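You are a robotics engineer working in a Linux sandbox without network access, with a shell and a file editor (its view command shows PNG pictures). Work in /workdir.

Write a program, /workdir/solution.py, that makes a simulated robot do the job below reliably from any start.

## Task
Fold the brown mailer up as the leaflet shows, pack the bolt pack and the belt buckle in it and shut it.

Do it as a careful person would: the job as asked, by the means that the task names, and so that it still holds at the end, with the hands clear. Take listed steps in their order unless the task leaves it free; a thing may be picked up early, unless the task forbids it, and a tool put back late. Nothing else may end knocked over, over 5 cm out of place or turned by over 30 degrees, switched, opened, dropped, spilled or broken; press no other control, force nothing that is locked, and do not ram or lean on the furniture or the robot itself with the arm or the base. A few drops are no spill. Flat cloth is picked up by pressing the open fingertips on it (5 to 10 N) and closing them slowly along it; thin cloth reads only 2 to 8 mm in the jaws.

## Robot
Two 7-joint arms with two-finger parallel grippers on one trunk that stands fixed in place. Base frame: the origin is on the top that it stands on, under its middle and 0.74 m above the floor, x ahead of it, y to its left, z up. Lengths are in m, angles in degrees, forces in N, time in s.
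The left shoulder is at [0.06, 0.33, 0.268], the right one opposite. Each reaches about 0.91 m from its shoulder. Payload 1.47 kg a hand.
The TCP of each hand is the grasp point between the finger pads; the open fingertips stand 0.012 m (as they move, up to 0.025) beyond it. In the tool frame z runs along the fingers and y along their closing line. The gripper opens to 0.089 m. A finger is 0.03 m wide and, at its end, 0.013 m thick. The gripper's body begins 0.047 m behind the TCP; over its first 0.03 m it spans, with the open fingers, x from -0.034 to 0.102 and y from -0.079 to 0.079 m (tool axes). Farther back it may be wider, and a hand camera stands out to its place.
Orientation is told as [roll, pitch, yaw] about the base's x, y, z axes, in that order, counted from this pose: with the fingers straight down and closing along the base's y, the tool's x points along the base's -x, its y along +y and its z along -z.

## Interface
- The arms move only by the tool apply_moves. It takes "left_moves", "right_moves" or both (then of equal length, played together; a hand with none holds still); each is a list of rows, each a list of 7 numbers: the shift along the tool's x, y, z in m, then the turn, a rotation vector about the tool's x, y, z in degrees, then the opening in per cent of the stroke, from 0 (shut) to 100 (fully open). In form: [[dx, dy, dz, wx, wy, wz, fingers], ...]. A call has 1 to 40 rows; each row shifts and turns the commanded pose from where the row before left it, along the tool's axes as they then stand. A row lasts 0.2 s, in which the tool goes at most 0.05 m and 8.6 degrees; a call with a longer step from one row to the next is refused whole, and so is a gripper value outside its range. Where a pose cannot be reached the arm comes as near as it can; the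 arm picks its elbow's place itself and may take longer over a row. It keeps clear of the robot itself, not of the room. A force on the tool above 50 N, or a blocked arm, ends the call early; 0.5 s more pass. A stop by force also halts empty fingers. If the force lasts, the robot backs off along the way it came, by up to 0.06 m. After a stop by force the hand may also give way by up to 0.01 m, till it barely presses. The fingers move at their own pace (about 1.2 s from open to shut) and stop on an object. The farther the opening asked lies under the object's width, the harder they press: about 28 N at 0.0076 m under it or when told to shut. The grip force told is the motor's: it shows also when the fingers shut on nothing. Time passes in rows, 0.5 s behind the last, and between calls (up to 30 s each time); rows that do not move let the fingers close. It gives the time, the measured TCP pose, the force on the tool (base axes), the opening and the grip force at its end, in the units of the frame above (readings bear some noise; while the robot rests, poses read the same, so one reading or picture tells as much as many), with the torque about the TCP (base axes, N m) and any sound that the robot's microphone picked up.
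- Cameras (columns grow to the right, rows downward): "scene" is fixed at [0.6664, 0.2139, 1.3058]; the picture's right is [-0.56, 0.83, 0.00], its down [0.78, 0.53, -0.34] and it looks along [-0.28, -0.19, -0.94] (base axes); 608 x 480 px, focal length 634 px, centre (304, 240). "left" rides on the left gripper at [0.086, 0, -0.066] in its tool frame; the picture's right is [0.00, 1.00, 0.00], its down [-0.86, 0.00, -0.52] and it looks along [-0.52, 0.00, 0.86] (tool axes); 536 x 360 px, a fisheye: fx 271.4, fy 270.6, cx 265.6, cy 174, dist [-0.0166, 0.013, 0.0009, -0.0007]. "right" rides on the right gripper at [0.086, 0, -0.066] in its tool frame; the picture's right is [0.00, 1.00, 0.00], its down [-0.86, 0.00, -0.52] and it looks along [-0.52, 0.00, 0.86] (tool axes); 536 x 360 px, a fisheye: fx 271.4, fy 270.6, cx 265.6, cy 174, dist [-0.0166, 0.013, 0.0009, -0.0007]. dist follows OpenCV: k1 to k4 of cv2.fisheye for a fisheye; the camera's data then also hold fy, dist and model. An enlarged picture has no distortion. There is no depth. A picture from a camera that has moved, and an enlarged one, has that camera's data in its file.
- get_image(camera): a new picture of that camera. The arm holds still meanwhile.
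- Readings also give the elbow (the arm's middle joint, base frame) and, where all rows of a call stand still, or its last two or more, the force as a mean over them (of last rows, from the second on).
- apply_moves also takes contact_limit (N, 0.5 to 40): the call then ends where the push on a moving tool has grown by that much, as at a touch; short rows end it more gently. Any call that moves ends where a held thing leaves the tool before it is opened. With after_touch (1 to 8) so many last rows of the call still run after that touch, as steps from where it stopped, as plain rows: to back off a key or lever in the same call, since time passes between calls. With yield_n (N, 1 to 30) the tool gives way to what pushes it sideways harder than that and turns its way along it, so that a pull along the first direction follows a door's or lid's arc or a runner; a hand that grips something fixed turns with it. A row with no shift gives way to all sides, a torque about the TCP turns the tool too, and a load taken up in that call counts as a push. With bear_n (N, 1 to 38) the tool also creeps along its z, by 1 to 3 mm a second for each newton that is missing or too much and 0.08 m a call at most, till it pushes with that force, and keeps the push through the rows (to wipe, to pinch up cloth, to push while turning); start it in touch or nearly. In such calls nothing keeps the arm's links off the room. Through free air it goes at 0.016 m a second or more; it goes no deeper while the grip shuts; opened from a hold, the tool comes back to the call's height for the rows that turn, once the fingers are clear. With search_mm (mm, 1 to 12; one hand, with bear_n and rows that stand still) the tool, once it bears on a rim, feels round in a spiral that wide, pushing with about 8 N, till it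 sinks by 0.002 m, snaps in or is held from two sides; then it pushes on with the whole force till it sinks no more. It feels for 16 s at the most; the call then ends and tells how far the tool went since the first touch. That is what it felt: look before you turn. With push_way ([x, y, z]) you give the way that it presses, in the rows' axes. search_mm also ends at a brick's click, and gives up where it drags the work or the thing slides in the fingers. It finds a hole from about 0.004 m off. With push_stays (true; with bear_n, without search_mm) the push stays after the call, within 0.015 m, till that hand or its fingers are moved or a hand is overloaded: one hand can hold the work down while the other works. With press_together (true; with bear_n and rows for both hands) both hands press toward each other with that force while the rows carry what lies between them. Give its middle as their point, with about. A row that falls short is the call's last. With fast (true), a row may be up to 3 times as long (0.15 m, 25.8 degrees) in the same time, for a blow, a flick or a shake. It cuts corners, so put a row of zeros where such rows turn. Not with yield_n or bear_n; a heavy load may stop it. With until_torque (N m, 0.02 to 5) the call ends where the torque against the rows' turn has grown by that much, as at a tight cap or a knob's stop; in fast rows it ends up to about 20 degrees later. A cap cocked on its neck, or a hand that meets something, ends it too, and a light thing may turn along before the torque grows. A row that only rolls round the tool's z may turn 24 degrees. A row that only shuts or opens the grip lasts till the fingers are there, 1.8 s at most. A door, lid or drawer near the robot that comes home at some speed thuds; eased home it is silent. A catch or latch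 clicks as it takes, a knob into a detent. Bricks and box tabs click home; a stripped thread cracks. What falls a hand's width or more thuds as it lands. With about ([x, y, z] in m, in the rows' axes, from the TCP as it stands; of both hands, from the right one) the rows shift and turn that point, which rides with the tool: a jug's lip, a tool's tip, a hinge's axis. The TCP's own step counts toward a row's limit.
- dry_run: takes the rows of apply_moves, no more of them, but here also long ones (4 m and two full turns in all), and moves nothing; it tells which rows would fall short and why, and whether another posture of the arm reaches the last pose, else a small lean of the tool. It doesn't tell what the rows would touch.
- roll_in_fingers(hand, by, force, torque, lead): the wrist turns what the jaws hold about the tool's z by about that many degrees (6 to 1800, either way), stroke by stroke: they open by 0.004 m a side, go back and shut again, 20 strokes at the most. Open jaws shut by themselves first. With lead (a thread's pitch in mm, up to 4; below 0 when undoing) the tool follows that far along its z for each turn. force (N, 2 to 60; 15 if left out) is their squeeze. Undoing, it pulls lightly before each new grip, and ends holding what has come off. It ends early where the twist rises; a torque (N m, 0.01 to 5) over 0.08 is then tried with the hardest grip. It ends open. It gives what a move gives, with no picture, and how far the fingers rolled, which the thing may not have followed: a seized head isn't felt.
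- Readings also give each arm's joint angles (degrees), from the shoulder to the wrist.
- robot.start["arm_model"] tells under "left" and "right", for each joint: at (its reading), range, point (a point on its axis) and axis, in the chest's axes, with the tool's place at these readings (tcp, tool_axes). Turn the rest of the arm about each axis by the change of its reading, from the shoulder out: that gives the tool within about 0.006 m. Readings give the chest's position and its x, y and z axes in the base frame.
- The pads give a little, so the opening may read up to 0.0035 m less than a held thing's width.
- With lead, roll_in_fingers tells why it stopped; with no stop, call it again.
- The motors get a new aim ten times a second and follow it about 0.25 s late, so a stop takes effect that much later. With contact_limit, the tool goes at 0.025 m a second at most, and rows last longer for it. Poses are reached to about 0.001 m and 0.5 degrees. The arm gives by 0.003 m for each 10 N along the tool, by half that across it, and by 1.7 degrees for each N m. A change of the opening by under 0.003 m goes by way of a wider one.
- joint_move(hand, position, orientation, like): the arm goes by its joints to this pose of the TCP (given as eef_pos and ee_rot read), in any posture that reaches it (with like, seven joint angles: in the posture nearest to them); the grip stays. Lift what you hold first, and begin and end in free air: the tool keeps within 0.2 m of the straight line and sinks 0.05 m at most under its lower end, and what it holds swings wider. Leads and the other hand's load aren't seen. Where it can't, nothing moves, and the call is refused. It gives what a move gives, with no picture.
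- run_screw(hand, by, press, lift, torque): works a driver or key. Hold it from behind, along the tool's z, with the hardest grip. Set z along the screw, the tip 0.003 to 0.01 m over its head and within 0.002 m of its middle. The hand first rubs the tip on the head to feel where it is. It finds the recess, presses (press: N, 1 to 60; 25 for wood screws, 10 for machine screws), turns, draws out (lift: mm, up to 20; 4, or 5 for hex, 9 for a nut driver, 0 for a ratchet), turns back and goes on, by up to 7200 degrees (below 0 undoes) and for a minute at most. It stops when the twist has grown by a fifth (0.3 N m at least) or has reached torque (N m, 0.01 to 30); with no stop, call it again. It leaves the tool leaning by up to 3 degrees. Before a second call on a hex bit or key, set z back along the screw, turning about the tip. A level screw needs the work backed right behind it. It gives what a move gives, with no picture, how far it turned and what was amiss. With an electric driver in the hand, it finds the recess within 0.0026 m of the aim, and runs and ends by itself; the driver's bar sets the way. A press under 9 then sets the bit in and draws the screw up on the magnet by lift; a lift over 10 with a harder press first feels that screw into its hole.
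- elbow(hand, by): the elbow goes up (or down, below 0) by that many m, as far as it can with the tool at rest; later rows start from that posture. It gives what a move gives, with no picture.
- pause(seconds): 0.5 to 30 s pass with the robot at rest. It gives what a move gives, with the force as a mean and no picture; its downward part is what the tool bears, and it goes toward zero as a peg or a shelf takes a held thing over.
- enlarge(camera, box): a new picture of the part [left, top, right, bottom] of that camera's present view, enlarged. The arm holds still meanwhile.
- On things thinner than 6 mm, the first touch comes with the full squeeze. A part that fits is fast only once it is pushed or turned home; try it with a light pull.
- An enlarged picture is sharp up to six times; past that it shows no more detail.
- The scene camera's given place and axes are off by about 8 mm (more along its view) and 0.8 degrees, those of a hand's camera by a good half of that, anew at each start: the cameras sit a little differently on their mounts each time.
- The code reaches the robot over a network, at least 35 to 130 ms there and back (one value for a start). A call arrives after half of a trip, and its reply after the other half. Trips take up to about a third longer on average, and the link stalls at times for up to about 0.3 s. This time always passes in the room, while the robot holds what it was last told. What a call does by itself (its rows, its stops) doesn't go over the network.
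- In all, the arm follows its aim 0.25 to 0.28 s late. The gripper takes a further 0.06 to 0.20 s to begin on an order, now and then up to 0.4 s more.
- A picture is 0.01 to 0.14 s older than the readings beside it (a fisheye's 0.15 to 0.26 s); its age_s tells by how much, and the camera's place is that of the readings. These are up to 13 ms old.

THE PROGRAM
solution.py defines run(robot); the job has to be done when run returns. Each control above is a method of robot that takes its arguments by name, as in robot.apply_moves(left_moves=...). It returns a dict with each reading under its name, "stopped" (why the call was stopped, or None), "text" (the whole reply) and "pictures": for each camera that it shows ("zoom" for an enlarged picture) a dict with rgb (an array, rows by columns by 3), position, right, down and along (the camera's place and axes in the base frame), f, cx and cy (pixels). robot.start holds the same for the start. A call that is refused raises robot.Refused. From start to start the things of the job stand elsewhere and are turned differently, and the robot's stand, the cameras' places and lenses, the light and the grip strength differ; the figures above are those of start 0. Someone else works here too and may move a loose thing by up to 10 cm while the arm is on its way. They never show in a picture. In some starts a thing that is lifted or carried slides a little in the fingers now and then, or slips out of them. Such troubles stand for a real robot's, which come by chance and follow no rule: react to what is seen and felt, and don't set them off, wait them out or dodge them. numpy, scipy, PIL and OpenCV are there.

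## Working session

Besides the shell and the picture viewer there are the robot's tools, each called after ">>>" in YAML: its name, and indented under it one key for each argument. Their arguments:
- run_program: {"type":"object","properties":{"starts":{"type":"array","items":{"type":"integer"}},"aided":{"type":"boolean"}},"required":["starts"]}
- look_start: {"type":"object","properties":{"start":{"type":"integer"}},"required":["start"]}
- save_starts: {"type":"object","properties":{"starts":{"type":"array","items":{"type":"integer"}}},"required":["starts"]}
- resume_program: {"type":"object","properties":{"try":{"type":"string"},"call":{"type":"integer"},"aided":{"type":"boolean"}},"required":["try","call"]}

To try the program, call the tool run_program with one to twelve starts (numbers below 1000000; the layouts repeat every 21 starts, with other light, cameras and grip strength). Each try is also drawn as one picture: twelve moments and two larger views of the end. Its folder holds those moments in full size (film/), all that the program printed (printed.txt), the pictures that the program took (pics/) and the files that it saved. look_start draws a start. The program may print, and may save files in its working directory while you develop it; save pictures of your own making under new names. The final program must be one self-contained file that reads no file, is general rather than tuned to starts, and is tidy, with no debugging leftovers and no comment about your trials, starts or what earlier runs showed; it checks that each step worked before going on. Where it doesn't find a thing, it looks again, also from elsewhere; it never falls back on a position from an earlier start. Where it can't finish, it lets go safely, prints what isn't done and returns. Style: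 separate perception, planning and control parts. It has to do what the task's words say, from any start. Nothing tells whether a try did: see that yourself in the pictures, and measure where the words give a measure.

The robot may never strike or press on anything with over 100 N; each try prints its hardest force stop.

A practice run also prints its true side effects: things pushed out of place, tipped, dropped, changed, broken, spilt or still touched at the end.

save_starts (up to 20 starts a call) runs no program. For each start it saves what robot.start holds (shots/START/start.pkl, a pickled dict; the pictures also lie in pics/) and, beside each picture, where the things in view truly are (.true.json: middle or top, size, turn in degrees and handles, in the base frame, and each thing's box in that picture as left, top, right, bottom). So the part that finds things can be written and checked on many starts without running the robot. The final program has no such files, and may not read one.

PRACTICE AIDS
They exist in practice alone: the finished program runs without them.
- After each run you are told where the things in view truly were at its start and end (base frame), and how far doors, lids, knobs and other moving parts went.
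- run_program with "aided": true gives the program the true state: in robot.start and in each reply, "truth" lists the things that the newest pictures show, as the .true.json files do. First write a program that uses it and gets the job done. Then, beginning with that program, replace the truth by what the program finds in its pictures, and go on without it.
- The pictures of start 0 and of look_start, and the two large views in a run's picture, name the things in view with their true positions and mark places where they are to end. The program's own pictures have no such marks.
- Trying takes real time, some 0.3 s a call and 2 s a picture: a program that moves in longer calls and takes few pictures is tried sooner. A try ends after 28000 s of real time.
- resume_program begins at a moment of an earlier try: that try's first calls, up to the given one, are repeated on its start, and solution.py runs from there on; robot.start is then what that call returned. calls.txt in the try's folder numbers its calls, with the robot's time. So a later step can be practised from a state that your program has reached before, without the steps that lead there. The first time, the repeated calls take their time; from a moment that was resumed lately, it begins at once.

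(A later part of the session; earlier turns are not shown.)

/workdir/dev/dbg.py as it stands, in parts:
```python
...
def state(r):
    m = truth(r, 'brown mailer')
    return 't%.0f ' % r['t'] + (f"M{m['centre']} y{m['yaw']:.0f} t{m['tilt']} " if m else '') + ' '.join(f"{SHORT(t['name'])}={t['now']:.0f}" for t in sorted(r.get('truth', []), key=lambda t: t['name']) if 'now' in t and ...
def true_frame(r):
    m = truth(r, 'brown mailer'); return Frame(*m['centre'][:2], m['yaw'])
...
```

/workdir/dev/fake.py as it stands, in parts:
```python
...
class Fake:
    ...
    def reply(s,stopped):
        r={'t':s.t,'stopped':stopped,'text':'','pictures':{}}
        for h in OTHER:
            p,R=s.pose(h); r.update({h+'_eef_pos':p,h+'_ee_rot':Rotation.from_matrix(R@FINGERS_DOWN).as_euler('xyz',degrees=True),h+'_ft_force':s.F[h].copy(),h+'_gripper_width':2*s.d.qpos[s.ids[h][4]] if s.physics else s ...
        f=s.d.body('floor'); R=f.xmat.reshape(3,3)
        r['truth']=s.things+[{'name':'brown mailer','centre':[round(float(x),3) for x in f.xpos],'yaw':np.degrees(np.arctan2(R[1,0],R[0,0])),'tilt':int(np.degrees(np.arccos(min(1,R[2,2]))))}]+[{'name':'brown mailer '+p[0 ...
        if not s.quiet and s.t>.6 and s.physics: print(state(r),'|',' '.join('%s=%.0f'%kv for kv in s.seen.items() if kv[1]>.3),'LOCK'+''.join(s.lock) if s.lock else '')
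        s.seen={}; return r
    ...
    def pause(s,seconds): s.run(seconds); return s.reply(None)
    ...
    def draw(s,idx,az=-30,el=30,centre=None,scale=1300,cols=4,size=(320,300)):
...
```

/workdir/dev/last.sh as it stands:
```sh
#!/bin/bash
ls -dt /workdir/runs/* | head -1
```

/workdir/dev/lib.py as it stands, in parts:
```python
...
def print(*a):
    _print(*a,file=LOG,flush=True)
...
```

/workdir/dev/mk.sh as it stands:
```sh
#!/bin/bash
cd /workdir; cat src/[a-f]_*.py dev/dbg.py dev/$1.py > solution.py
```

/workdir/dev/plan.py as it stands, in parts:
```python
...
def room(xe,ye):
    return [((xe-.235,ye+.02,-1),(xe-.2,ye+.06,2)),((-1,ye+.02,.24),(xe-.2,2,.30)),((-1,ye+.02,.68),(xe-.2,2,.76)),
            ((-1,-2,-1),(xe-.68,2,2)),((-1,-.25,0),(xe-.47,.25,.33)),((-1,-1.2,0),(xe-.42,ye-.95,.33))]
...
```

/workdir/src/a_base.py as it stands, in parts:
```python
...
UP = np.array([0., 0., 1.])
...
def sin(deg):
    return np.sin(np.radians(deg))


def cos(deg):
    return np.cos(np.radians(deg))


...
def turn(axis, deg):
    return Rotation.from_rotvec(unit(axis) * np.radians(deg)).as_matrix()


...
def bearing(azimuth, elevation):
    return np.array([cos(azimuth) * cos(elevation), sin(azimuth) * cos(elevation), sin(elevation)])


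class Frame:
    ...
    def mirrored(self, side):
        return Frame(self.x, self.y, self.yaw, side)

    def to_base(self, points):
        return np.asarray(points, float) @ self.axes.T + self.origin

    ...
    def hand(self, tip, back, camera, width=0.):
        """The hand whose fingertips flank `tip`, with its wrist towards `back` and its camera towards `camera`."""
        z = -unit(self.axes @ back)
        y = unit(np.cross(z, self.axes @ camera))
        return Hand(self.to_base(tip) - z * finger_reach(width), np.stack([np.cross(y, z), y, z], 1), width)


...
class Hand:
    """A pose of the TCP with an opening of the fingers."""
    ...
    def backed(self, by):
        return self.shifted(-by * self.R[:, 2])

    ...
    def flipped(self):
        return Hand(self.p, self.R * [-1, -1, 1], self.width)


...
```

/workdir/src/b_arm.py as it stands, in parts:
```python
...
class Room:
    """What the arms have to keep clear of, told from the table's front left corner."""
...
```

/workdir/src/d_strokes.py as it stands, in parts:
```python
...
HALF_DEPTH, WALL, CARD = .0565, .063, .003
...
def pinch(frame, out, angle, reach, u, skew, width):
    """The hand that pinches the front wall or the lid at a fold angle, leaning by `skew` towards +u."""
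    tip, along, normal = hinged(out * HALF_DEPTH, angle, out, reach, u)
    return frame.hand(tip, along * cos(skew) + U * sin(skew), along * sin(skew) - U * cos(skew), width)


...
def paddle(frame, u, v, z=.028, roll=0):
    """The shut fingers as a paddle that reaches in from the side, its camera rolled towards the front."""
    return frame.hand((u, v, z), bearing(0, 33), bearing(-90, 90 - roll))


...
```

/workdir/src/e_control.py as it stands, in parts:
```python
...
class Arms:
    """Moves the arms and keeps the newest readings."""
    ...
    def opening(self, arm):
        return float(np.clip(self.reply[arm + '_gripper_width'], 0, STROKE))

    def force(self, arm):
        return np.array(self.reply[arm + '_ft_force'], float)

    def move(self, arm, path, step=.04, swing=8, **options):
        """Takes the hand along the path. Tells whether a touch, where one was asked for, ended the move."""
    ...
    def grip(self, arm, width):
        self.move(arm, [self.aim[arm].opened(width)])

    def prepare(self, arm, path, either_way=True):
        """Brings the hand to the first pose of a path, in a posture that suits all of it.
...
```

```bash
cd /workdir
cat > dev/s6.py <<'E'
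def obstacles(room, M, walls=False, lid=None):
    room.work = [(M, ((-.145, -.11, -1), (.145, .11, .07)))] * walls + [(M, ((-.14, .09, -1), (.14, .2, .2)))] * (lid == 'back') + [(M, ((-.14, .05, -1), (.14, .065, .23)))] * (lid == 'up')
def play(A, parts, width, name, look=False, either=False, arm='right', step=.012):
    flat = sum([w for w in parts if not callable(w)], []); flip = A.prepare(arm, flat, either)[0] is not flat[0]; A.grip(arm, width)
    for w in parts:
        if callable(w): w(); continue
        A.move(arm, [h.flipped() for h in w] if flip else w, step=step, swing=5); trace(name, np.round(A.force(arm), 1), '%.4f' % A.opening(arm), state(A.reply), 'CLICK' if 'click' in A.reply['text'] else '')
        if look and hasattr(A.robot, 'enlarge'): A.robot.get_image(camera=arm)
    return flip
def frame(A, side): return true_frame(A.reply).mirrored(side)
def wing_hold(A, side):
    M = frame(A, side); obstacles(A.room, M, True); P = lambda a, w=0.: pinch(M.mirrored(-side), 1, a, .118, .117, 30, w)
    w = A.prepare('left', [P(60, .05).backed(.09), P(60, .05), P(60), P(75), P(91), P(91).backed(.09)]); A.grip('left', .05); A.move('left', w[:2], step=.02); A.grip('left', 0); trace('wing', A.opening('left'), A.force('left'), state(A.reply))
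    def erect(): A.move('left', w[3:5], step=.012, swing=5); trace('erect', A.force('left'), state(A.reply))
    return erect
def corner(M, u, v, z, yaw, tilt, w):
    out = bearing(-yaw, 0); back = UP * cos(tilt) + out * sin(tilt); across = out * cos(tilt) - UP * sin(tilt)
    return M.hand(np.array([u, v, z]) + w / 2 * across, back, bearing(-yaw - 90, 0), w)
def roll(A, side, erect, arm='right'):
    M = frame(A, side); obstacles(A.room, M, True, 'up'); H = lambda *a: corner(M, *a)
    play(A, [[H(.21, -.02, .15, 30, 25, .08), H(.2, -.02, .08, 30, 25, .08), H(.15, -.02, .08, 30, 25, .08), H(.125, -.02, .086, 35, 22, .08), H(.105, -.02, .09, 45, 20, .08)], erect,
      [H(.08, -.025, .088, 60, 20, .085), H(.066, -.025, .078, 68, 20, .085)], [H(.064, -.022, .07, 66, 20, .066)], [H(.062, -.02, .066, 55, 18, .052)], [H(.06, -.022, .052, 48, 10, .051)], [H(.06, -.024, .04, 45, 0, .049)], [H(.06, -.024, .03, 45, 0, .049)],
      [H(.066, -.029, .025, 45, 0, .04)], [H(.071, -.034, .021, 45, 0, .033)], [H(.075, -.038, .018, 45, 0, .027)], [H(.077, -.04, .015, 45, 0, .02)], [H(.068, -.031, .02, 45, 0, .046)], [H(.068, -.031, .11, 45, 0, .046)]], .08, 'roll', True, True, arm)
def run(robot, corner=(.36, .54)):
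    A = Arms(robot, Room(*corner))
    try:
        A.move('left', [A.aim['left']]); M = true_frame(A.reply)
        def lean(by):
            p = M.to_base((0, -HALF_DEPTH, CARD / 2)); h = A.aim['left']
            R = turn(M.axes[:, 0], -by); A.move('left', [Hand(p + R @ (h.p - p), R @ h.R, 0)], swing=5); trace('lean', state(A.reply))
        A.aim['left'].width = 0
        for by in (6, 5, 5, 6, -22): lean(by)
        A.grip('left', .04); A.move('left', [A.aim['left'].backed(.07)])
        roll(A, 1, wing_hold(A, 1))
    except Trouble as e: trace(e, state(A.reply), A.force('right'), A.force('left'))
E
cat > dev/t6.py <<'E'
exec(open('/workdir/dev/off.py').read()); exec(open('/workdir/dev/fake.py').read()); exec(open('/workdir/dev/s6.py').read())
ang={'fw':130,'bw':124,**{s+k:v for s in 'r' for k,v in(('fe',135),('be',132),('ow',80),('wt',65),('iw',15))}}
F=Fake(14,pose=(.3,-.04,-55),ang=ang,mu=.7)
trace=lambda *a:print(*a) if a[0] in('prepare','clamp') or isinstance(a[0],Trouble) else None
A=Arms(F,Room(.36,.54))
try: roll(A, 1, wing_hold(A, 1))
except Trouble as e: print(e)
n=len(F.film); F.draw(list(range(5,min(n,17))),scale=1500,az=-55-60,el=30,centre=(.31,-.14,.06))
E
python dev/t6.py | cut -c1-230
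```

```text
prepare left [   6.    5.  -18.  136. -133.  -63.   90.] 0.037 2
t5 M[0.3, -0.04, 0.002] y-55 t0 bw=57 fw=64 rbe=66 rfe=68 riw=4 row=37 rwt=30 |  
t6 M[0.3, -0.04, 0.002] y-55 t0 bw=57 fw=64 rbe=66 rfe=67 riw=4 row=37 rwt=30 |  
t8 M[0.301, -0.04, 0.002] y-54 t0 bw=60 fw=64 rbe=66 rfe=67 riw=4 row=37 rwt=30 | l.pad-1:llw=21 l.pad+1:llw=12 l.f+1:llw=17 
prepare right [  3. -12.  -5. 146.  30.  54. -27.] 0.026 2
t11 M[0.303, -0.04, 0.002] y-53 t0 bw=60 fw=64 llw=-1 rbe=66 rfe=67 riw=4 row=37 rwt=30 | l.pad+1:llw=18 l.pad-1:llw=18 l.f+1:llw=14 l.f-1:llw=14 
t15 M[0.309, -0.04, 0.005] y-49 t1 bw=60 fw=60 llw=-4 low=2 rbe=85 rfe=85 riw=7 row=81 rwt=45 | l.f+1:llw=18 l.pad+1:llw=43 l.f-1:llw=29 l.pad-1:llw=33 l.cam:tf=9 r.f-1:riw=2 
t17 M[0.306, -0.037, 0.005] y-50 t1 bw=89 fw=61 llw=-5 low=2 l=1 rbe=88 rfe=81 riw=9 row=73 rwt=53 | l.cam:tf=11 l.pad+1:llw=33 l.pad-1:llw=33 r.f-1:riw=4 l.f+1:llw=23 l.f-1:llw=2 
t19 M[0.303, -0.034, 0.004] y-52 t1 bw=91 fw=60 llw=-3 low=2 rbe=90 rfe=98 riw=15 row=90 rwt=64 | l.pad+1:llw=28 l.pad-1:llw=35 r.f-1:riw=3 l.f+1:llw=2 r.pad-1:riw=4 
t19 M[0.303, -0.032, 0.003] y-51 t0 bw=92 fw=60 llw=-4 rbe=90 rfe=98 riw=25 row=90 rwt=64 | l.f+1:llw=22 l.pad+1:llw=27 l.f-1:llw=9 l.pad-1:llw=38 r.pad-1:riw=6 
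t20 M[0.304, -0.03, 0.002] y-50 t0 bw=92 fw=68 llw=-5 rbe=90 rfe=101 riw=24 row=90 rwt=66 | l.f+1:llw=4 l.pad+1:llw=23 l.f-1:llw=9 l.pad-1:llw=29 r.pad-1:riw=9 r.f-1:riw=5 r.pad+1:fw=12 
t22 M[0.305, -0.03, 0.002] y-50 t0 bw=92 fw=68 llw=-5 rbe=90 rfe=101 riw=28 row=90 rwt=65 | r.pad+1:fw=7 l.pad+1:llw=19 l.pad-1:llw=23 r.f-1:riw=20 r.pad-1:riw=28 l.f+1:llw=4 
the right arm did not get through: force
```

View /workdir/pics/a.png

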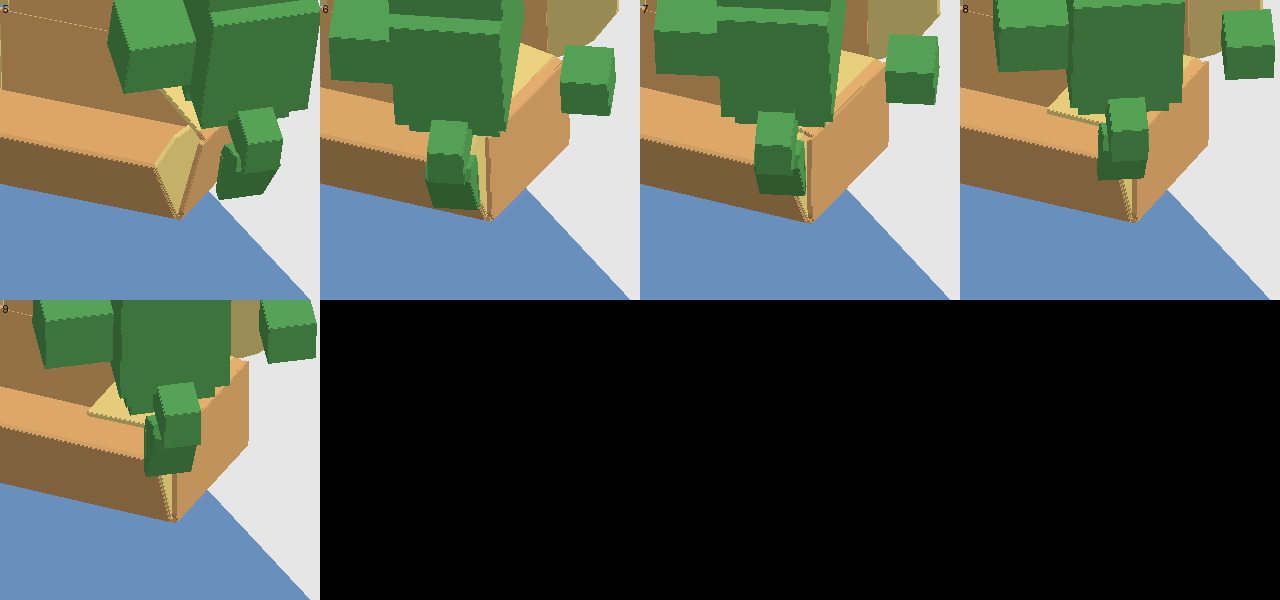

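```bash
cd /workdir && cut -c1-150 runs/017_start11/log.txt | head -70; cat dev/e5.py | head -40; cut -c1-150 runs/014_start11/log.txt | tail -40
```

```text
ready left [ 63. -21. -25. 130.   2.  67. 104.] score 0.038 clear 0.038 way 0.054 low 0.26
unpin [-2.1 -6.5 10.8]
pin r t162.0 [0.1792 0.0114 0.0268] [ -0.1  -0.1 153.1] err [0. 0. 0.] F [-5.2 -9.6 28.3] w 0.0 
60 [-0.7 -0.2 -0.9] M[0.236, 0.051, 0.002] y66.0 t0 fw=57
  back M[0.236, 0.051, 0.002] y66.0 t0 fw=57
50 [ 0.3  0.5 -0.4] M[0.236, 0.051, 0.002] y66.0 t0 fw=46
  back M[0.236, 0.051, 0.002] y66.0 t0 fw=56
35 [-0.6 -0.1 -0.5] M[0.236, 0.051, 0.002] y66.0 t0 fw=31
  back M[0.236, 0.051, 0.002] y66.0 t0 fw=51
20 [ 0.2  0.8 -0.3] M[0.236, 0.052, 0.002] y66.0 t0 fw=16
  back M[0.236, 0.052, 0.002] y66.0 t0 fw=36
90 [ 2.1 -2.  -0.6] M[0.236, 0.052, 0.002] y66.0 t0 fw=94
  back M[0.236, 0.052, 0.002] y66.0 t0 fw=64
130 [-0.5 -2.6 -0.4] M[0.235, 0.054, 0.002] y68.0 t0 fw=128
  back M[0.235, 0.054, 0.002] y68.0 t0 fw=70
   OFF ['left']
def run(robot):
    b=Bot(robot); H='left'; b.g['right']=0
    def frame():
        m=truth(b.r,'brown mailer'); return Frame(*m['centre'][:2],m['yaw'])
    M=frame(); p,R=b.cmd[H]
    Rv=M.R@hand((-.2,0,-1),(0,-1,0)); U=.07
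    b.move(left=[(p+[0.03,0,0.2],R,0)])
    b.ready(H,[at(M.p(U,-0.1,0.25),Rv),at(M.p(U,-0.13,0.03),Rv),at(M.p(U,0,0.02),Rv),at(M.p(.14,-0.07,0.03),Rv)])
    b.move(left=[at(M.p(U,-0.05,0.1),Rv)])
    Rp=b.cmd['right'][1]
    b.unpin('right'); b.move(right=[at(M.p(-0.06,0.035,0.02),Rp),at(M.p(-0.06,0.035,0.008),Rp)]); b.pin('right',25)
    def P(a,side,r=.05):   # side +1: finger outside of the wall
        t=np.radians(a); o=side*0.0095
        return at(M.p(U,-0.0565-r*np.cos(t)-o*np.sin(t),0.0015+r*np.sin(t)-(0 if a<90 else side*0.003*np.cos(t))),Rv)
    b.move(left=[P(95,-1)])
    f0=np.array(robot.pause(seconds=2)[H+'_ft_force'])
    def rep(tag):
        r=robot.pause(seconds=1.5); print(tag,np.round(M.R.T@(np.array(r[H+'_ft_force'])-f0),1),angles(r))
    for a in(60,50,35,20):
        b.move(left=[P(75,-1),P(a,-1)],step=.01); rep(a); b.move(left=[P(80,-1)],step=.01); print('  back',angles(b.r))
    b.move(left=[at(M.p(U,-0.07,0.09),Rv),at(M.p(U,-0.14,0.09),Rv),at(M.p(U,-0.13,0.035),Rv)])
    for a in(90,130,150,165):
        b.move(left=[P(x,1) for x in np.linspace(60,a,5)],step=.015); rep(a); b.move(left=[P(x,1) for x in np.linspace(a,50,5)],step=.02); print('  back',angles(b.r))
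    M=frame()
    def E(a,r=.04,z=.035):
        t=np.radians(a); o=0.012
        return at(M.p(.09+r*np.cos(t)+o*np.sin(t),-.0565+r*np.sin(t)-o*np.cos(t),z),Rv)
    b.move(left=[at(M.p(.13,-0.1,0.035),Rv)])
    for a in(45,90,120,150):
        b.move(left=[E(x) for x in np.linspace(0,a,8)],step=.02); rep(a)
        if a==120: robot.get_image(camera='scene')
        b.move(left=[E(x) for x in np.linspace(a,-10,8)],step=.03); print('  back',angles(b.r))
    b.move(left=[at(M.p(.13,-0.1,0.2),Rv)])
    zoom(robot,M.p(0,-0.05,0.03),0.12,robot.get_image(camera='scene')['pictures']['scene'])
ready right [  2. -43.  52. 139.  34.  74.  62.] score 0.040 clear 0.048 way 0.048 low 0.22
ready left [ 65.  51. -51.  69.  28. 126.  78.] score 0.040 clear 0.052 way 0.025 low 0.19
under l t17.1 [0.3621 0.0754 0.0343] [ -50.4   -0.2 -116.9] err [-0.6  0.5  0.6] F [0.1 0.7 0.6] w 0.0886 
5 [ 2.12 -2.4  -2.6 ] M[0.238, 0.045, 0.002] y63.0 t0 fw=8
10 [ 2.79 -2.62 -1.6 ] M[0.238, 0.046, 0.002] y63.0 t0 fw=12
20 [ 3.55 -2.34 -2.4 ] M[0.238, 0.046, 0.002] y64.0 t0 fw=21
  back M[0.238, 0.046, 0.002] y64.0 t0 fw=9
  5s [ 0.26  1.7  -0.8 ] M[0.238, 0.046, 0.002] y64.0 t0 fw=9
30 [ 2.75 -3.2  -1.4 ] M[0.236, 0.048, 0.002] y65.0 t0 fw=28
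40 [ 1.58 -2.   -2.1 ] M[0.236, 0.048, 0.002] y65.0 t0 fw=36
  back M[0.236, 0.048, 0.002] y65.0 t0 fw=18
  5s [-0.14  0.71  1.3 ] M[0.236, 0.048, 0.002] y65.0 t0 fw=18
50 [ 0.69 -2.68 -0.9 ] M[0.236, 0.049, 0.002] y65.0 t0 fw=44
60 [ 2.26 -2.89 -1.3 ] M[0.236, 0.049, 0.002] y66.0 t0 fw=52
  back M[0.236, 0.049, 0.002] y66.0 t0 fw=28
  5s [0.09 0.49 0.3 ] M[0.236, 0.049, 0.002] y66.0 t0 fw=28
75 [-0.06 -3.4   0.6 ] M[0.236, 0.05, 0.002] y66.0 t0 fw=64
90 [-0.7  -2.15  2.  ] M[0.236, 0.05, 0.002] y66.0 t0 fw=77
  back M[0.236, 0.05, 0.002] y66.0 t0 fw=43
  5s [-0.32  0.62 -0.2 ] M[0.236, 0.05, 0.002] y66.0 t0 fw=43
105 [ 0.02 -2.24  2.5 ] M[0.236, 0.05, 0.002] y66.0 t0 fw=92
120 [-0.43 -1.79  2.3 ] M[0.236, 0.05, 0.002] y66.0 t0 fw=108
  back M[0.236, 0.05, 0.002] y66.0 t0 fw=62
  5s [ 0.57  0.85 -0.4 ] M[0.236, 0.05, 0.002] y66.0 t0 fw=62
135 [-1.95 -2.12  1.7 ] M[0.236, 0.05, 0.002] y66.0 t0 fw=123
  back M[0.236, 0.05, 0.002] y66.0 t0 fw=71
  5s [1.21 0.28 0.5 ] M[0.236, 0.05, 0.002] y66.0 t0 fw=71
  30s M[0.236, 0.05, 0.002] y66.0 t0 fw=71
```

```bash
cd /workdir && sed -n 1,24p runs/019_start14/log.txt | cut -c1-150; sed -n 20,42p runs/019_start14/calls.txt | tr '\n' ';'
```

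```text
prepare left [-81. -41.  60. 126.  35.  80. 145.] 0.040 1
prepare right [ 46.  -1.  20. 135.   0.  46. -96.] 0.040 1
press [0.2356 0.0566 0.0139] [-1.2 -0.2  4.4]
drag 0.05500544248963379 [-3.5 -0.5  7.5] t9 M[0.25, 0.06, 0.002] y71 t0 
prepare right [ 41.   2.  21. 132.  -1.  46. -99.] 0.040 1
press [0.2716 0.0534 0.0139] [-0.4  0.2  2.6]
drag 0.020005442489633762 [-0.2  0.2  1.6] t16 M[0.259, 0.06, 0.001] y71 t0 
prepare right [  38.    2.   23.  131.   -1.   46. -100.] 0.040 1
press [0.2785 0.0545 0.0138] [-2.4 -1.1  4.7]
drag 0.012005442489633755 [-1.9  0.7  3.3] t22 M[0.265, 0.06, 0.002] y71 t0 
prepare right [  35.    3.   25.  131.   -2.   47. -100.] 0.040 1
press [0.285  0.0544 0.0138] [0.7 0.1 4.1]
drag 0.00600544248963375 [-1.8  0.   6.3] t29 M[0.269, 0.06, 0.002] y72 t0 
prepare right [-15.  83.  59.  74.  16.  92. -28.] 0.023 2
at t38 M[0.269, 0.06, 0.002] y72 t0  [ 9.  -5.6 -0.7]
grip 0.0031 [10.1 -3.  -0.3] t40 M[0.269, 0.06, 0.002] y72 t0 
fold 0.0035 [0.2 0.2 3.1] t41 M[0.261, 0.063, 0.002] y72 t0 fw=27
fold 0.0035 [-2.1  2.3  6.7] t44 M[0.265, 0.065, 0.002] y72 t0 fw=88
fold 0.0032 [0.4 1.  4.5] t46 M[0.269, 0.062, 0.002] y70 t0 fw=130
fold 0.0028 [ 0.4 -1.4  9.1] t49 M[0.267, 0.063, 0.002] y71 t0 fw=80
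free t52 M[0.264, 0.062, 0.002] y71 t0 fw=65
prepare right [-40. -20.  31. 126.  11.  71. -14.] 0.040 1
prepare left [-19.  33.  75. 117. -24.  68. -40.] 0.040 1
grip 0.0029 [0.  0.  3.4] t64 M[0.262, 0.062, 0.002] y71 t0 fw=74
20 24.4 s joint_move;21 25.8 s apply_moves;22 27.0 s apply_moves;23 27.8 s apply_moves;24 28.6 s apply_moves;25 29.9 s apply_moves;26 32.6 s joint_move;27 34.4 s joint_move;28 36.7 s apply_moves;29 38.1 s apply_moves;30 39.5 s apply_moves;31 41.3 s apply_moves;32 44.3 s apply_moves;33 46.5 s apply_moves;34 49.0 s apply_moves;35 50.8 s apply_moves;36 52.0 s apply_moves;37 53.5 s joint_move;38 58.7 s joint_move;39 60.1 s apply_moves;40 61.9 s apply_moves;41 63.7 s apply_moves;42 70.4 s apply_moves;
```

```bash
cd /workdir && cat > dev/e8.py <<'E'
def run(robot, corner=(.36, .54)):
    A = Arms(robot, Room(*corner)); A.aim['right'].width = 0; A.move('right', [A.aim['right']])
    M = true_frame(A.reply); p = M.to_base((0, -HALF_DEPTH, CARD / 2)); h = A.aim['right']; now = [130]
    def at(a, w):
        R = turn(M.axes[:, 0], 130 - a); return Hand(p + R @ (h.p - p), R @ h.R, w)
    def go(a, w=0., swing=5):
        A.move('right', [at(x, w) for x in np.linspace(now[0], a, int(abs(a - now[0]) / 5) + 2)[1:]], swing=swing); now[0] = a; trace(a, w, state(A.reply), np.round(A.force('right'), 1), np.round(A.reply['right_wrist_torque'], 2))
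    def rest(tag):
        go(95); go(95, .02); go(78, .02, 1.5); go(78, .05); trace('REST', tag, state(A.reply)); go(78)
    rest('plain')
    go(139); rest('139')
    go(139)
    for k in range(3): r = robot.pause(seconds=20); trace(state(r), np.round(r['right_ft_force'], 2), r['right_wrist_torque'])
    rest('held')
    for k in range(4): go(139); go(70)
    rest('cycled')
    go(146); rest('146')
E
dev/mk.sh e8
```

```text
(no output)
```

>>> resume_program:
  try: "019_start14"
  call: 33
  aided: true

```text
start 14: the program crashed; ended at 54 s after 4 calls; force stops 0; side effects: kit box front is still touched; picture: runs/025_start14/film.png
truly, at the start (base frame, m): brown mailer middle [0.216, 0.062, 0.002], turned 71.0 degrees; bolt pack middle [0.129, -0.211, 0.009], turned -74.0 degrees; brown mailer inside top [0.213, 0.063, 0.003], turned 71.0 degrees; belt buckle middle [0.263, 0.376, 0.011], turned 87.0 degrees; brown mailer front wall middle [0.299, 0.033, 0.002], turned to 0.0 degrees (shut 90.0, open 0.0); brown mailer left front ear middle [0.261, -0.075, 0.002], turned to -0.0 degrees (shut 90.0, open 0.0); brown mailer right front ear middle [0.336, 0.142, 0.002], turned to -0.0 degrees (shut 90.0, open 0.0); brown mailer left outer wall middle [0.175, -0.056, 0.002], turned to -0.0 degrees (shut 90.0, open 0.0); brown mailer left wall top middle [0.164, -0.089, 0.002], turned to 0.0 degrees (shut 90.0, open 0.0); brown mailer left inner wall middle [0.153, -0.122, 0.002], turned to 0.0 degrees (shut 90.0, open 0.0); brown mailer right outer wall middle [0.257, 0.18, 0.002], turned to -0.0 degrees (shut 90.0, open 0.0); brown mailer right inner wall middle [0.28, 0.245, 0.002], turned to 0.0 degrees (shut 90.0, open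 0.0); brown mailer right wall top middle [0.269, 0.213, 0.002], turned to 0.0 degrees (shut 90.0, open 0.0); brown mailer back wall middle [0.133, 0.091, 0.002], turned to -0.0 degrees (shut 90.0, open 0.0); brown mailer left back ear middle [0.097, -0.018, 0.002], turned to 0.0 degrees (shut 90.0, open 0.0); brown mailer right back ear middle [0.172, 0.199, 0.002], turned to 0.0 degrees (shut 90.0, open 0.0)
truly, at the end (base frame, m): brown mailer middle [0.258, 0.065, 0.002], turned 72.0 degrees; bolt pack middle [0.129, -0.211, 0.009], turned -74.0 degrees; brown mailer inside top [0.254, 0.067, 0.003], turned 72.0 degrees; belt buckle middle [0.263, 0.376, 0.011], turned 87.0 degrees; brown mailer front wall middle [0.323, 0.044, 0.03], turned to 66.4 degrees (shut 90.0, open 0.0); brown mailer right front ear middle [0.358, 0.153, 0.029], turned to 0.1 degrees (shut 90.0, open 0.0); brown mailer right outer wall middle [0.296, 0.184, 0.002], turned to 0.0 degrees (shut 90.0, open 0.0); brown mailer right wall top middle [0.307, 0.217, 0.002], turned to -0.0 degrees (shut 90.0, open 0.0); brown mailer left front ear middle [0.287, -0.065, 0.029], turned to 0.0 degrees (shut 90.0, open 0.0); brown mailer right inner wall middle [0.318, 0.25, 0.002], turned to -0.0 degrees (shut 90.0, open 0.0); brown mailer back wall middle [0.174, 0.093, 0.002], turned to 0.0 degrees (shut 90.0, open 0.0); brown mailer right back ear middle [0.211, 0.201, 0.002], turned to 0.1 degrees (shut 90.0, open 0.0); brown mailer left outer wall middle [0.219, -0.054, 0.002], turned to 0.0 degrees (shut 90.0, open 0.0); brown mailer left wall top middle [0.208, -0.087, 0.002], turned to -0.0 degrees (shut 90.0, open 0.0); brown mailer left back ear middle [0.14, -0.017, 0.002], turned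 to 0.0 degrees (shut 90.0, open 0.0); brown mailer left inner wall middle [0.197, -0.119, 0.002], turned to -0.0 degrees (shut 90.0, open 0.0)
truly, parts that move: brown mailer front wall turns from 90 (shut) to 0 (open) degrees: 0 at the start, -0.1 to 130.7 on the way, 66.4 at the end; brown mailer left front ear turns from 90 (shut) to 0 (open) degrees: -0 at the start, -0 to -0 on the way, 0 at the end; brown mailer right front ear turns from 90 (shut) to 0 (open) degrees: -0 at the start, -0 to 0.1 on the way, 0.1 at the end; brown mailer left outer wall turns from 90 (shut) to 0 (open) degrees: -0 at the start, -0 to 0.1 on the way, 0 at the end; brown mailer left wall top turns from 90 (shut) to 0 (open) degrees: 0 at the start, 0 to 0 on the way, -0 at the end; brown mailer left inner wall turns from 90 (shut) to 0 (open) degrees: 0 at the start, 0 to 0 on the way, -0 at the end; brown mailer right outer wall turns from 90 (shut) to 0 (open) degrees: -0 at the start, -0 to 0.1 on the way, 0 at the end; brown mailer right inner wall turns from 90 (shut) to 0 (open) degrees: 0 at the start, 0 to 0 on the way, -0 at the end
Traceback (most recent call last):
  File "solution.py", line 454, in run
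    rest('plain')
    ~~~~^^^^^^^^^
  File "solution.py", line 453, in rest
    go(95); go(95, .02); go(78, .02, 1.5); go(78, .05); trace('REST', tag, state(A.reply)); go(78)
                         ~~^^^^^^^^^^^^^^
  File "solution.py", line 451, in go
    A.move('right', [at(x, w) for x in np.linspace(now[0], a, int(abs(a - now[0]) / 5) + 2)[1:]], swing=swing); now[0] = a; trace(a, w, state(A.reply), np.round(A.force('right'), 1), np.round(A.reply['right_wrist_torque'], 2))
    ~~~~~~^^^^^^^^^^^^^^^^^^^^^^^^^^^^^^^^^^^^^^^^^^^^^^^^^^^^^^^^^^^^^^^^^^^^^^^^^^^^^^^^^^^^^^^^^^^^^^^^^^^^
  File "solution.py", line 383, in move
    raise Trouble(f'the {arm} arm did not get through: {stopped or "it fell short"}')
<run_path>.Trouble: the right arm did not get through: it fell short
```

```bash
cd /workdir && cat $(dev/last.sh)/log.txt | cut -c1-200
```

```text
95 0.0 t49 M[0.271, 0.061, 0.002] y70 t0 fw=95 [-1.9 -0.1 11. ] [-0.04  0.13  0.05]
95 0.02 t51 M[0.26, 0.065, 0.002] y72 t0 fw=74 [-0.3  0.3  0.2] [ 0.02 -0.01 -0.01]
```

```bash
cd /workdir && sed -n 66,84p runs/024_start14/calls.txt | tr '\n' ';'; cat > dev/e8.py <<'E'
def run(robot, corner=(.36, .54)):
    A = Arms(robot, Room(*corner)); A.aim['right'].width = 0; A.move('right', [A.aim['right']]); trace(state(A.reply))
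    M = true_frame(A.reply); H = lambda *p: paddle(M, *p)
    out = [H(.09, -.019), H(.1, -.02), H(.125, -.03), H(.15, -.03)]; inn = [H(.122, -.037), H(.11, -.026), H(.09, -.019), H(.0715, -.024)]
    for k in range(2): r = robot.pause(seconds=25); trace(state(r), np.round(r['right_ft_force'], 2))
    A.move('right', out, step=.004); trace('held', state(A.reply))
    for k in range(4):
        A.move('right', inn, step=.012); trace('in', state(A.reply)); A.move('right', out, step=.012 if k < 3 else .002); trace('out', state(A.reply))
    A.move('right', inn + [H(.069, -.03)], step=.012); trace('in', state(A.reply), A.force('right')); A.move('right', out, step=.012); trace('out', state(A.reply))
E
dev/mk.sh e8
```

```text
66 110.8 s apply_moves;67 112.8 s joint_move;68 114.2 s joint_move;69 115.8 s apply_moves;70 117.6 s apply_moves;71 119.4 s apply_moves;72 123.5 s apply_moves;73 126.0 s joint_move;74 128.4 s apply_moves;75 133.6 s apply_moves;76 142.2 s apply_moves;77 143.0 s apply_moves;78 146.6 s apply_moves;79 148.1 s apply_moves;80 150.7 s joint_move;81 152.1 s apply_moves;82 155.7 s apply_moves;83 157.2 s apply_moves;84 162.7 s apply_moves;
```

>>> resume_program:
  try: "024_start14"
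  call: 75
  aided: true

```text
start 14: the program ran to its end; ended at 220 s after 15 calls; force stops 0; side effects: kit box front is still touched; picture: runs/026_start14/film.png
truly, at the start (base frame, m): brown mailer middle [0.216, 0.062, 0.002], turned 71.0 degrees; bolt pack middle [0.129, -0.211, 0.009], turned -74.0 degrees; brown mailer inside top [0.213, 0.063, 0.003], turned 71.0 degrees; belt buckle middle [0.263, 0.376, 0.011], turned 87.0 degrees; brown mailer front wall middle [0.299, 0.033, 0.002], turned to 0.0 degrees (shut 90.0, open 0.0); brown mailer left front ear middle [0.261, -0.075, 0.002], turned to -0.0 degrees (shut 90.0, open 0.0); brown mailer right front ear middle [0.336, 0.142, 0.002], turned to -0.0 degrees (shut 90.0, open 0.0); brown mailer left outer wall middle [0.175, -0.056, 0.002], turned to -0.0 degrees (shut 90.0, open 0.0); brown mailer left wall top middle [0.164, -0.089, 0.002], turned to 0.0 degrees (shut 90.0, open 0.0); brown mailer left inner wall middle [0.153, -0.122, 0.002], turned to 0.0 degrees (shut 90.0, open 0.0); brown mailer right outer wall middle [0.257, 0.18, 0.002], turned to -0.0 degrees (shut 90.0, open 0.0); brown mailer right inner wall middle [0.28, 0.245, 0.002], turned to 0.0 degrees (shut 90.0, open 0.0); brown mailer right wall top middle [0.269, 0.213, 0.002], turned to 0.0 degrees (shut 90.0, open 0.0); brown mailer back wall middle [0.133, 0.091, 0.002], turned to -0.0 degrees (shut 90.0, open 0.0); brown mailer left back ear middle [0.097, -0.018, 0.002], turned to 0.0 degrees (shut 90.0, open 0.0); brown mailer right back ear middle [0.172, 0.199, 0.002], turned to 0.0 degrees (shut 90.0, open 0.0)
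truly, at the end (base frame, m): brown mailer middle [0.3, -0.041, 0.003], turned -55.0 degrees; bolt pack middle [0.129, -0.211, 0.009], turned -74.0 degrees; brown mailer inside top [0.304, -0.039, 0.005], turned -55.0 degrees; belt buckle middle [0.263, 0.376, 0.011], turned 87.0 degrees; brown mailer left front ear middle [0.188, 0.021, 0.035], turned to 0.0 degrees (shut 90.0, open 0.0); brown mailer right wall top middle [0.392, -0.172, 0.003], turned to -0.0 degrees (shut 90.0, open 0.0); brown mailer right inner wall middle [0.412, -0.2, 0.003], turned to -0.0 degrees (shut 90.0, open 0.0); brown mailer right outer wall middle [0.372, -0.143, 0.003], turned to 0.0 degrees (shut 90.0, open 0.0); brown mailer front wall middle [0.254, -0.074, 0.036], turned to 88.2 degrees (shut 90.0, open 0.0); brown mailer right front ear middle [0.327, -0.134, 0.035], turned to 85.6 degrees (shut 90.0, open 0.0); brown mailer left outer wall middle [0.229, 0.061, 0.003], turned to 0.1 degrees (shut 90.0, open 0.0); brown mailer left wall top middle [0.209, 0.09, 0.003], turned to -0.0 degrees (shut 90.0, open 0.0); brown mailer right back ear middle [0.427, -0.093, 0.026], turned to 0.1 degrees (shut 90.0, open 0.0); brown mailer left back ear middle [0.295, 0.095, 0.026], turned to 0.1 degrees (shut 90.0, open 0.0); brown mailer left inner wall middle [0.189, 0.118, 0.003], turned to -0.0 degrees (shut 90.0, open 0.0); brown mailer back wall middle [0.361, 0.002, 0.027], turned to 56.8 degrees (shut 90.0, open 0.0)
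truly, parts that move: brown mailer front wall turns from 90 (shut) to 0 (open) degrees: 0 at the start, 0 to 88.4 on the way, 88.2 at the end; brown mailer left front ear turns from 90 (shut) to 0 (open) degrees: -0 at the start, -0 to -0 on the way, 0 at the end; brown mailer right front ear turns from 90 (shut) to 0 (open) degrees: -0 at the start, -0 to 150.3 on the way, 85.6 at the end; brown mailer left outer wall turns from 90 (shut) to 0 (open) degrees: -0 at the start, -0 to 0.1 on the way, 0.1 at the end; brown mailer left wall top turns from 90 (shut) to 0 (open) degrees: 0 at the start, 0 to 0 on the way, -0 at the end; brown mailer left inner wall turns from 90 (shut) to 0 (open) degrees: 0 at the start, 0 to 0 on the way, -0 at the end; brown mailer right outer wall turns from 90 (shut) to 0 (open) degrees: -0 at the start, -0 to 0.1 on the way, 0 at the end; brown mailer right inner wall turns from 90 (shut) to 0 (open) degrees: 0 at the start, 0 to 0 on the way, -0 at the end
```

```bash
cd /workdir && cat $(dev/last.sh)/log.txt | cut -c1-200
```

```text
t133 M[0.3, -0.041, 0.003] y-55 t2 bw=57 fw=88 rfe=140
t158 M[0.3, -0.041, 0.003] y-55 t2 bw=57 fw=88 rfe=140 [ 0.8 -0.6  0.3]
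t184 M[0.3, -0.041, 0.003] y-55 t2 bw=57 fw=88 rfe=140 [1.6 0.4 0.1]
held t189 M[0.3, -0.041, 0.003] y-55 t2 bw=57 fw=88 rfe=84
in t191 M[0.3, -0.041, 0.003] y-55 t2 bw=57 fw=88 rfe=142
out t194 M[0.3, -0.041, 0.003] y-55 t2 bw=57 fw=88 rfe=84
in t196 M[0.3, -0.041, 0.003] y-55 t2 bw=57 fw=88 rfe=140
out t198 M[0.3, -0.041, 0.003] y-55 t2 bw=57 fw=88 rfe=84
in t201 M[0.3, -0.041, 0.003] y-55 t2 bw=57 fw=88 rfe=141
out t203 M[0.3, -0.041, 0.003] y-55 t2 bw=57 fw=88 rfe=84
in t206 M[0.3, -0.041, 0.003] y-55 t2 bw=57 fw=88 rfe=141
out t215 M[0.3, -0.041, 0.003] y-55 t2 bw=57 fw=88 rfe=84
in t218 M[0.3, -0.042, 0.003] y-55 t2 bw=57 fw=88 rfe=150 [0.8 0.  0.6]
out t220 M[0.3, -0.041, 0.003] y-55 t2 bw=57 fw=88 rfe=86
```

```bash
cd /workdir
cat > dev/e8.py <<'E'
def run(robot, corner=(.36, .54)):
    A = Arms(robot, Room(*corner)); A.aim['right'].width = 0; A.move('right', [A.aim['right']]); trace(state(A.reply))
    M = true_frame(A.reply); H = lambda *p: paddle(M, *p)
    out = [H(.09, -.019), H(.1, -.02), H(.125, -.03), H(.15, -.03)]; inn = [H(.122, -.037), H(.11, -.026), H(.09, -.019), H(.0715, -.024)]
    A.move('right', out, step=.012); trace('out', state(A.reply))
    for T in (2, 4, 8, 16, 60, 120):
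        A.move('right', inn, step=.012); t = A.reply['t']
        while T > 0: r = robot.pause(seconds=min(T, 30)); T -= 30
        trace('in', r['t'] - t, state(r)); A.move('right', out, step=.012); trace('out', state(A.reply))
    A.move('right', inn, step=.012)
    for v in (-.03, -.034, -.038, -.041): A.move('right', [H(.069, v)], step=.012); trace('in', state(A.reply), A.force('right'))
    robot.pause(seconds=20); A.move('right', [H(.069, -.02), H(.075, -.01)] + out, step=.012); trace('out', state(A.reply))
    A.reply = robot.pause(seconds=30); trace('later', state(A.reply))
E
dev/mk.sh e8
```

```text
(no output)
```

>>> resume_program:
  try: "024_start14"
  call: 75
  aided: true

```text
start 14: the program ran to its end; ended at 439 s after 32 calls; force stops 0; side effects: kit box front is still touched; picture: runs/027_start14/film.png
truly, at the start (base frame, m): brown mailer middle [0.216, 0.062, 0.002], turned 71.0 degrees; bolt pack middle [0.129, -0.211, 0.009], turned -74.0 degrees; brown mailer inside top [0.213, 0.063, 0.003], turned 71.0 degrees; belt buckle middle [0.263, 0.376, 0.011], turned 87.0 degrees; brown mailer front wall middle [0.299, 0.033, 0.002], turned to 0.0 degrees (shut 90.0, open 0.0); brown mailer left front ear middle [0.261, -0.075, 0.002], turned to -0.0 degrees (shut 90.0, open 0.0); brown mailer right front ear middle [0.336, 0.142, 0.002], turned to -0.0 degrees (shut 90.0, open 0.0); brown mailer left outer wall middle [0.175, -0.056, 0.002], turned to -0.0 degrees (shut 90.0, open 0.0); brown mailer left wall top middle [0.164, -0.089, 0.002], turned to 0.0 degrees (shut 90.0, open 0.0); brown mailer left inner wall middle [0.153, -0.122, 0.002], turned to 0.0 degrees (shut 90.0, open 0.0); brown mailer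 right outer wall middle [0.257, 0.18, 0.002], turned to -0.0 degrees (shut 90.0, open 0.0); brown mailer right inner wall middle [0.28, 0.245, 0.002], turned to 0.0 degrees (shut 90.0, open 0.0); brown mailer right wall top middle [0.269, 0.213, 0.002], turned to 0.0 degrees (shut 90.0, open 0.0); brown mailer back wall middle [0.133, 0.091, 0.002], turned to -0.0 degrees (shut 90.0, open 0.0); brown mailer left back ear middle [0.097, -0.018, 0.002], turned to 0.0 degrees (shut 90.0, open 0.0); brown mailer right back ear middle [0.172, 0.199, 0.002], turned to 0.0 degrees (shut 90.0, open 0.0)
truly, at the end (base frame, m): brown mailer middle [0.3, -0.041, 0.003], turned -55.0 degrees; bolt pack middle [0.129, -0.211, 0.009], turned -74.0 degrees; brown mailer inside top [0.304, -0.039, 0.005], turned -55.0 degrees; belt buckle middle [0.263, 0.376, 0.011], turned 87.0 degrees; brown mailer left front ear middle [0.188, 0.021, 0.035], turned to 0.0 degrees (shut 90.0, open 0.0); brown mailer right wall top middle [0.392, -0.172, 0.003], turned to -0.0 degrees (shut 90.0, open 0.0); brown mailer right inner wall middle [0.412, -0.2, 0.003], turned to -0.0 degrees (shut 90.0, open 0.0); brown mailer right outer wall middle [0.372, -0.143, 0.003], turned to -0.1 degrees (shut 90.0, open 0.0); brown mailer front wall middle [0.254, -0.074, 0.036], turned to 88.2 degrees (shut 90.0, open 0.0); brown mailer right front ear middle [0.323, -0.129, 0.035], turned to 102.5 degrees (shut 90.0, open 0.0); brown mailer left outer wall middle [0.228, 0.061, 0.003], turned to 0.1 degrees (shut 90.0, open 0.0); brown mailer left wall top middle [0.208, 0.09, 0.003], turned to -0.1 degrees (shut 90.0, open 0.0); brown mailer right back ear middle [0.427, -0.093, 0.026], turned to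 0.1 degrees (shut 90.0, open 0.0); brown mailer left back ear middle [0.295, 0.095, 0.026], turned to 0.0 degrees (shut 90.0, open 0.0); brown mailer left inner wall middle [0.189, 0.118, 0.003], turned to -0.0 degrees (shut 90.0, open 0.0); brown mailer back wall middle [0.361, 0.002, 0.027], turned to 56.7 degrees (shut 90.0, open 0.0)
truly, parts that move: brown mailer front wall turns from 90 (shut) to 0 (open) degrees: 0 at the start, 0 to 88.2 on the way, 88.2 at the end; brown mailer left front ear turns from 90 (shut) to 0 (open) degrees: -0 at the start, -0 to -0 on the way, 0 at the end; brown mailer right front ear turns from 90 (shut) to 0 (open) degrees: -0 at the start, -0 to 170.8 on the way, 102.5 at the end; brown mailer left outer wall turns from 90 (shut) to 0 (open) degrees: -0 at the start, -0 to 0.1 on the way, 0.1 at the end; brown mailer left wall top turns from 90 (shut) to 0 (open) degrees: 0 at the start, -0.1 to 0 on the way, -0.1 at the end; brown mailer left inner wall turns from 90 (shut) to 0 (open) degrees: 0 at the start, 0 to 0 on the way, -0 at the end; brown mailer right outer wall turns from 90 (shut) to 0 (open) degrees: -0 at the start, -0.1 to 0.1 on the way, -0.1 at the end; brown mailer right inner wall turns from 90 (shut) to 0 (open) degrees: 0 at the start, 0 to 0 on the way, -0 at the end
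```

```bash
cd /workdir && cat $(dev/last.sh)/log.txt | cut -c1-200
```

```text
t133 M[0.3, -0.041, 0.003] y-55 t2 bw=57 fw=88 rfe=140
out t135 M[0.3, -0.041, 0.003] y-55 t2 bw=57 fw=88 rfe=74
in 2.5999999999999943 t140 M[0.3, -0.041, 0.003] y-55 t2 bw=57 fw=88 rfe=142
out t142 M[0.3, -0.041, 0.003] y-55 t2 bw=57 fw=88 rfe=81
in 4.599999999999994 t149 M[0.3, -0.041, 0.003] y-55 t2 bw=57 fw=88 rfe=140
out t152 M[0.3, -0.041, 0.003] y-55 t2 bw=57 fw=88 rfe=82
in 8.600000000000023 t163 M[0.3, -0.041, 0.003] y-55 t2 bw=57 fw=88 rfe=140
out t165 M[0.3, -0.041, 0.003] y-55 t2 bw=57 fw=88 rfe=83
in 16.599999999999994 t184 M[0.3, -0.041, 0.003] y-55 t2 bw=57 fw=88 rfe=141
out t187 M[0.3, -0.041, 0.003] y-55 t2 bw=57 fw=88 rfe=84
in 61.19999999999999 t250 M[0.3, -0.041, 0.003] y-55 t2 bw=57 fw=88 rfe=140
out t252 M[0.3, -0.041, 0.003] y-55 t2 bw=57 fw=88 rfe=84
in 122.29999999999998 t377 M[0.3, -0.041, 0.003] y-55 t2 bw=57 fw=88 rfe=140
out t380 M[0.3, -0.041, 0.003] y-55 t2 bw=57 fw=88 rfe=84
in t383 M[0.3, -0.042, 0.003] y-55 t2 bw=57 fw=88 rfe=150 [ 0.8  0.1 -0.7]
in t384 M[0.3, -0.042, 0.003] y-55 t2 bw=57 fw=88 rfe=157 [1.3 1.4 1.1]
in t384 M[0.3, -0.042, 0.003] y-55 t2 bw=57 fw=88 rfe=164 [0.2 0.4 0.1]
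in t385 M[0.3, -0.042, 0.003] y-55 t2 bw=57 fw=88 rfe=171 [ 0.6  0.  -0.8]
out t409 M[0.3, -0.041, 0.003] y-55 t2 bw=57 fw=88 rfe=103
later t439 M[0.3, -0.041, 0.003] y-55 t2 bw=57 fw=88 rfe=102
```

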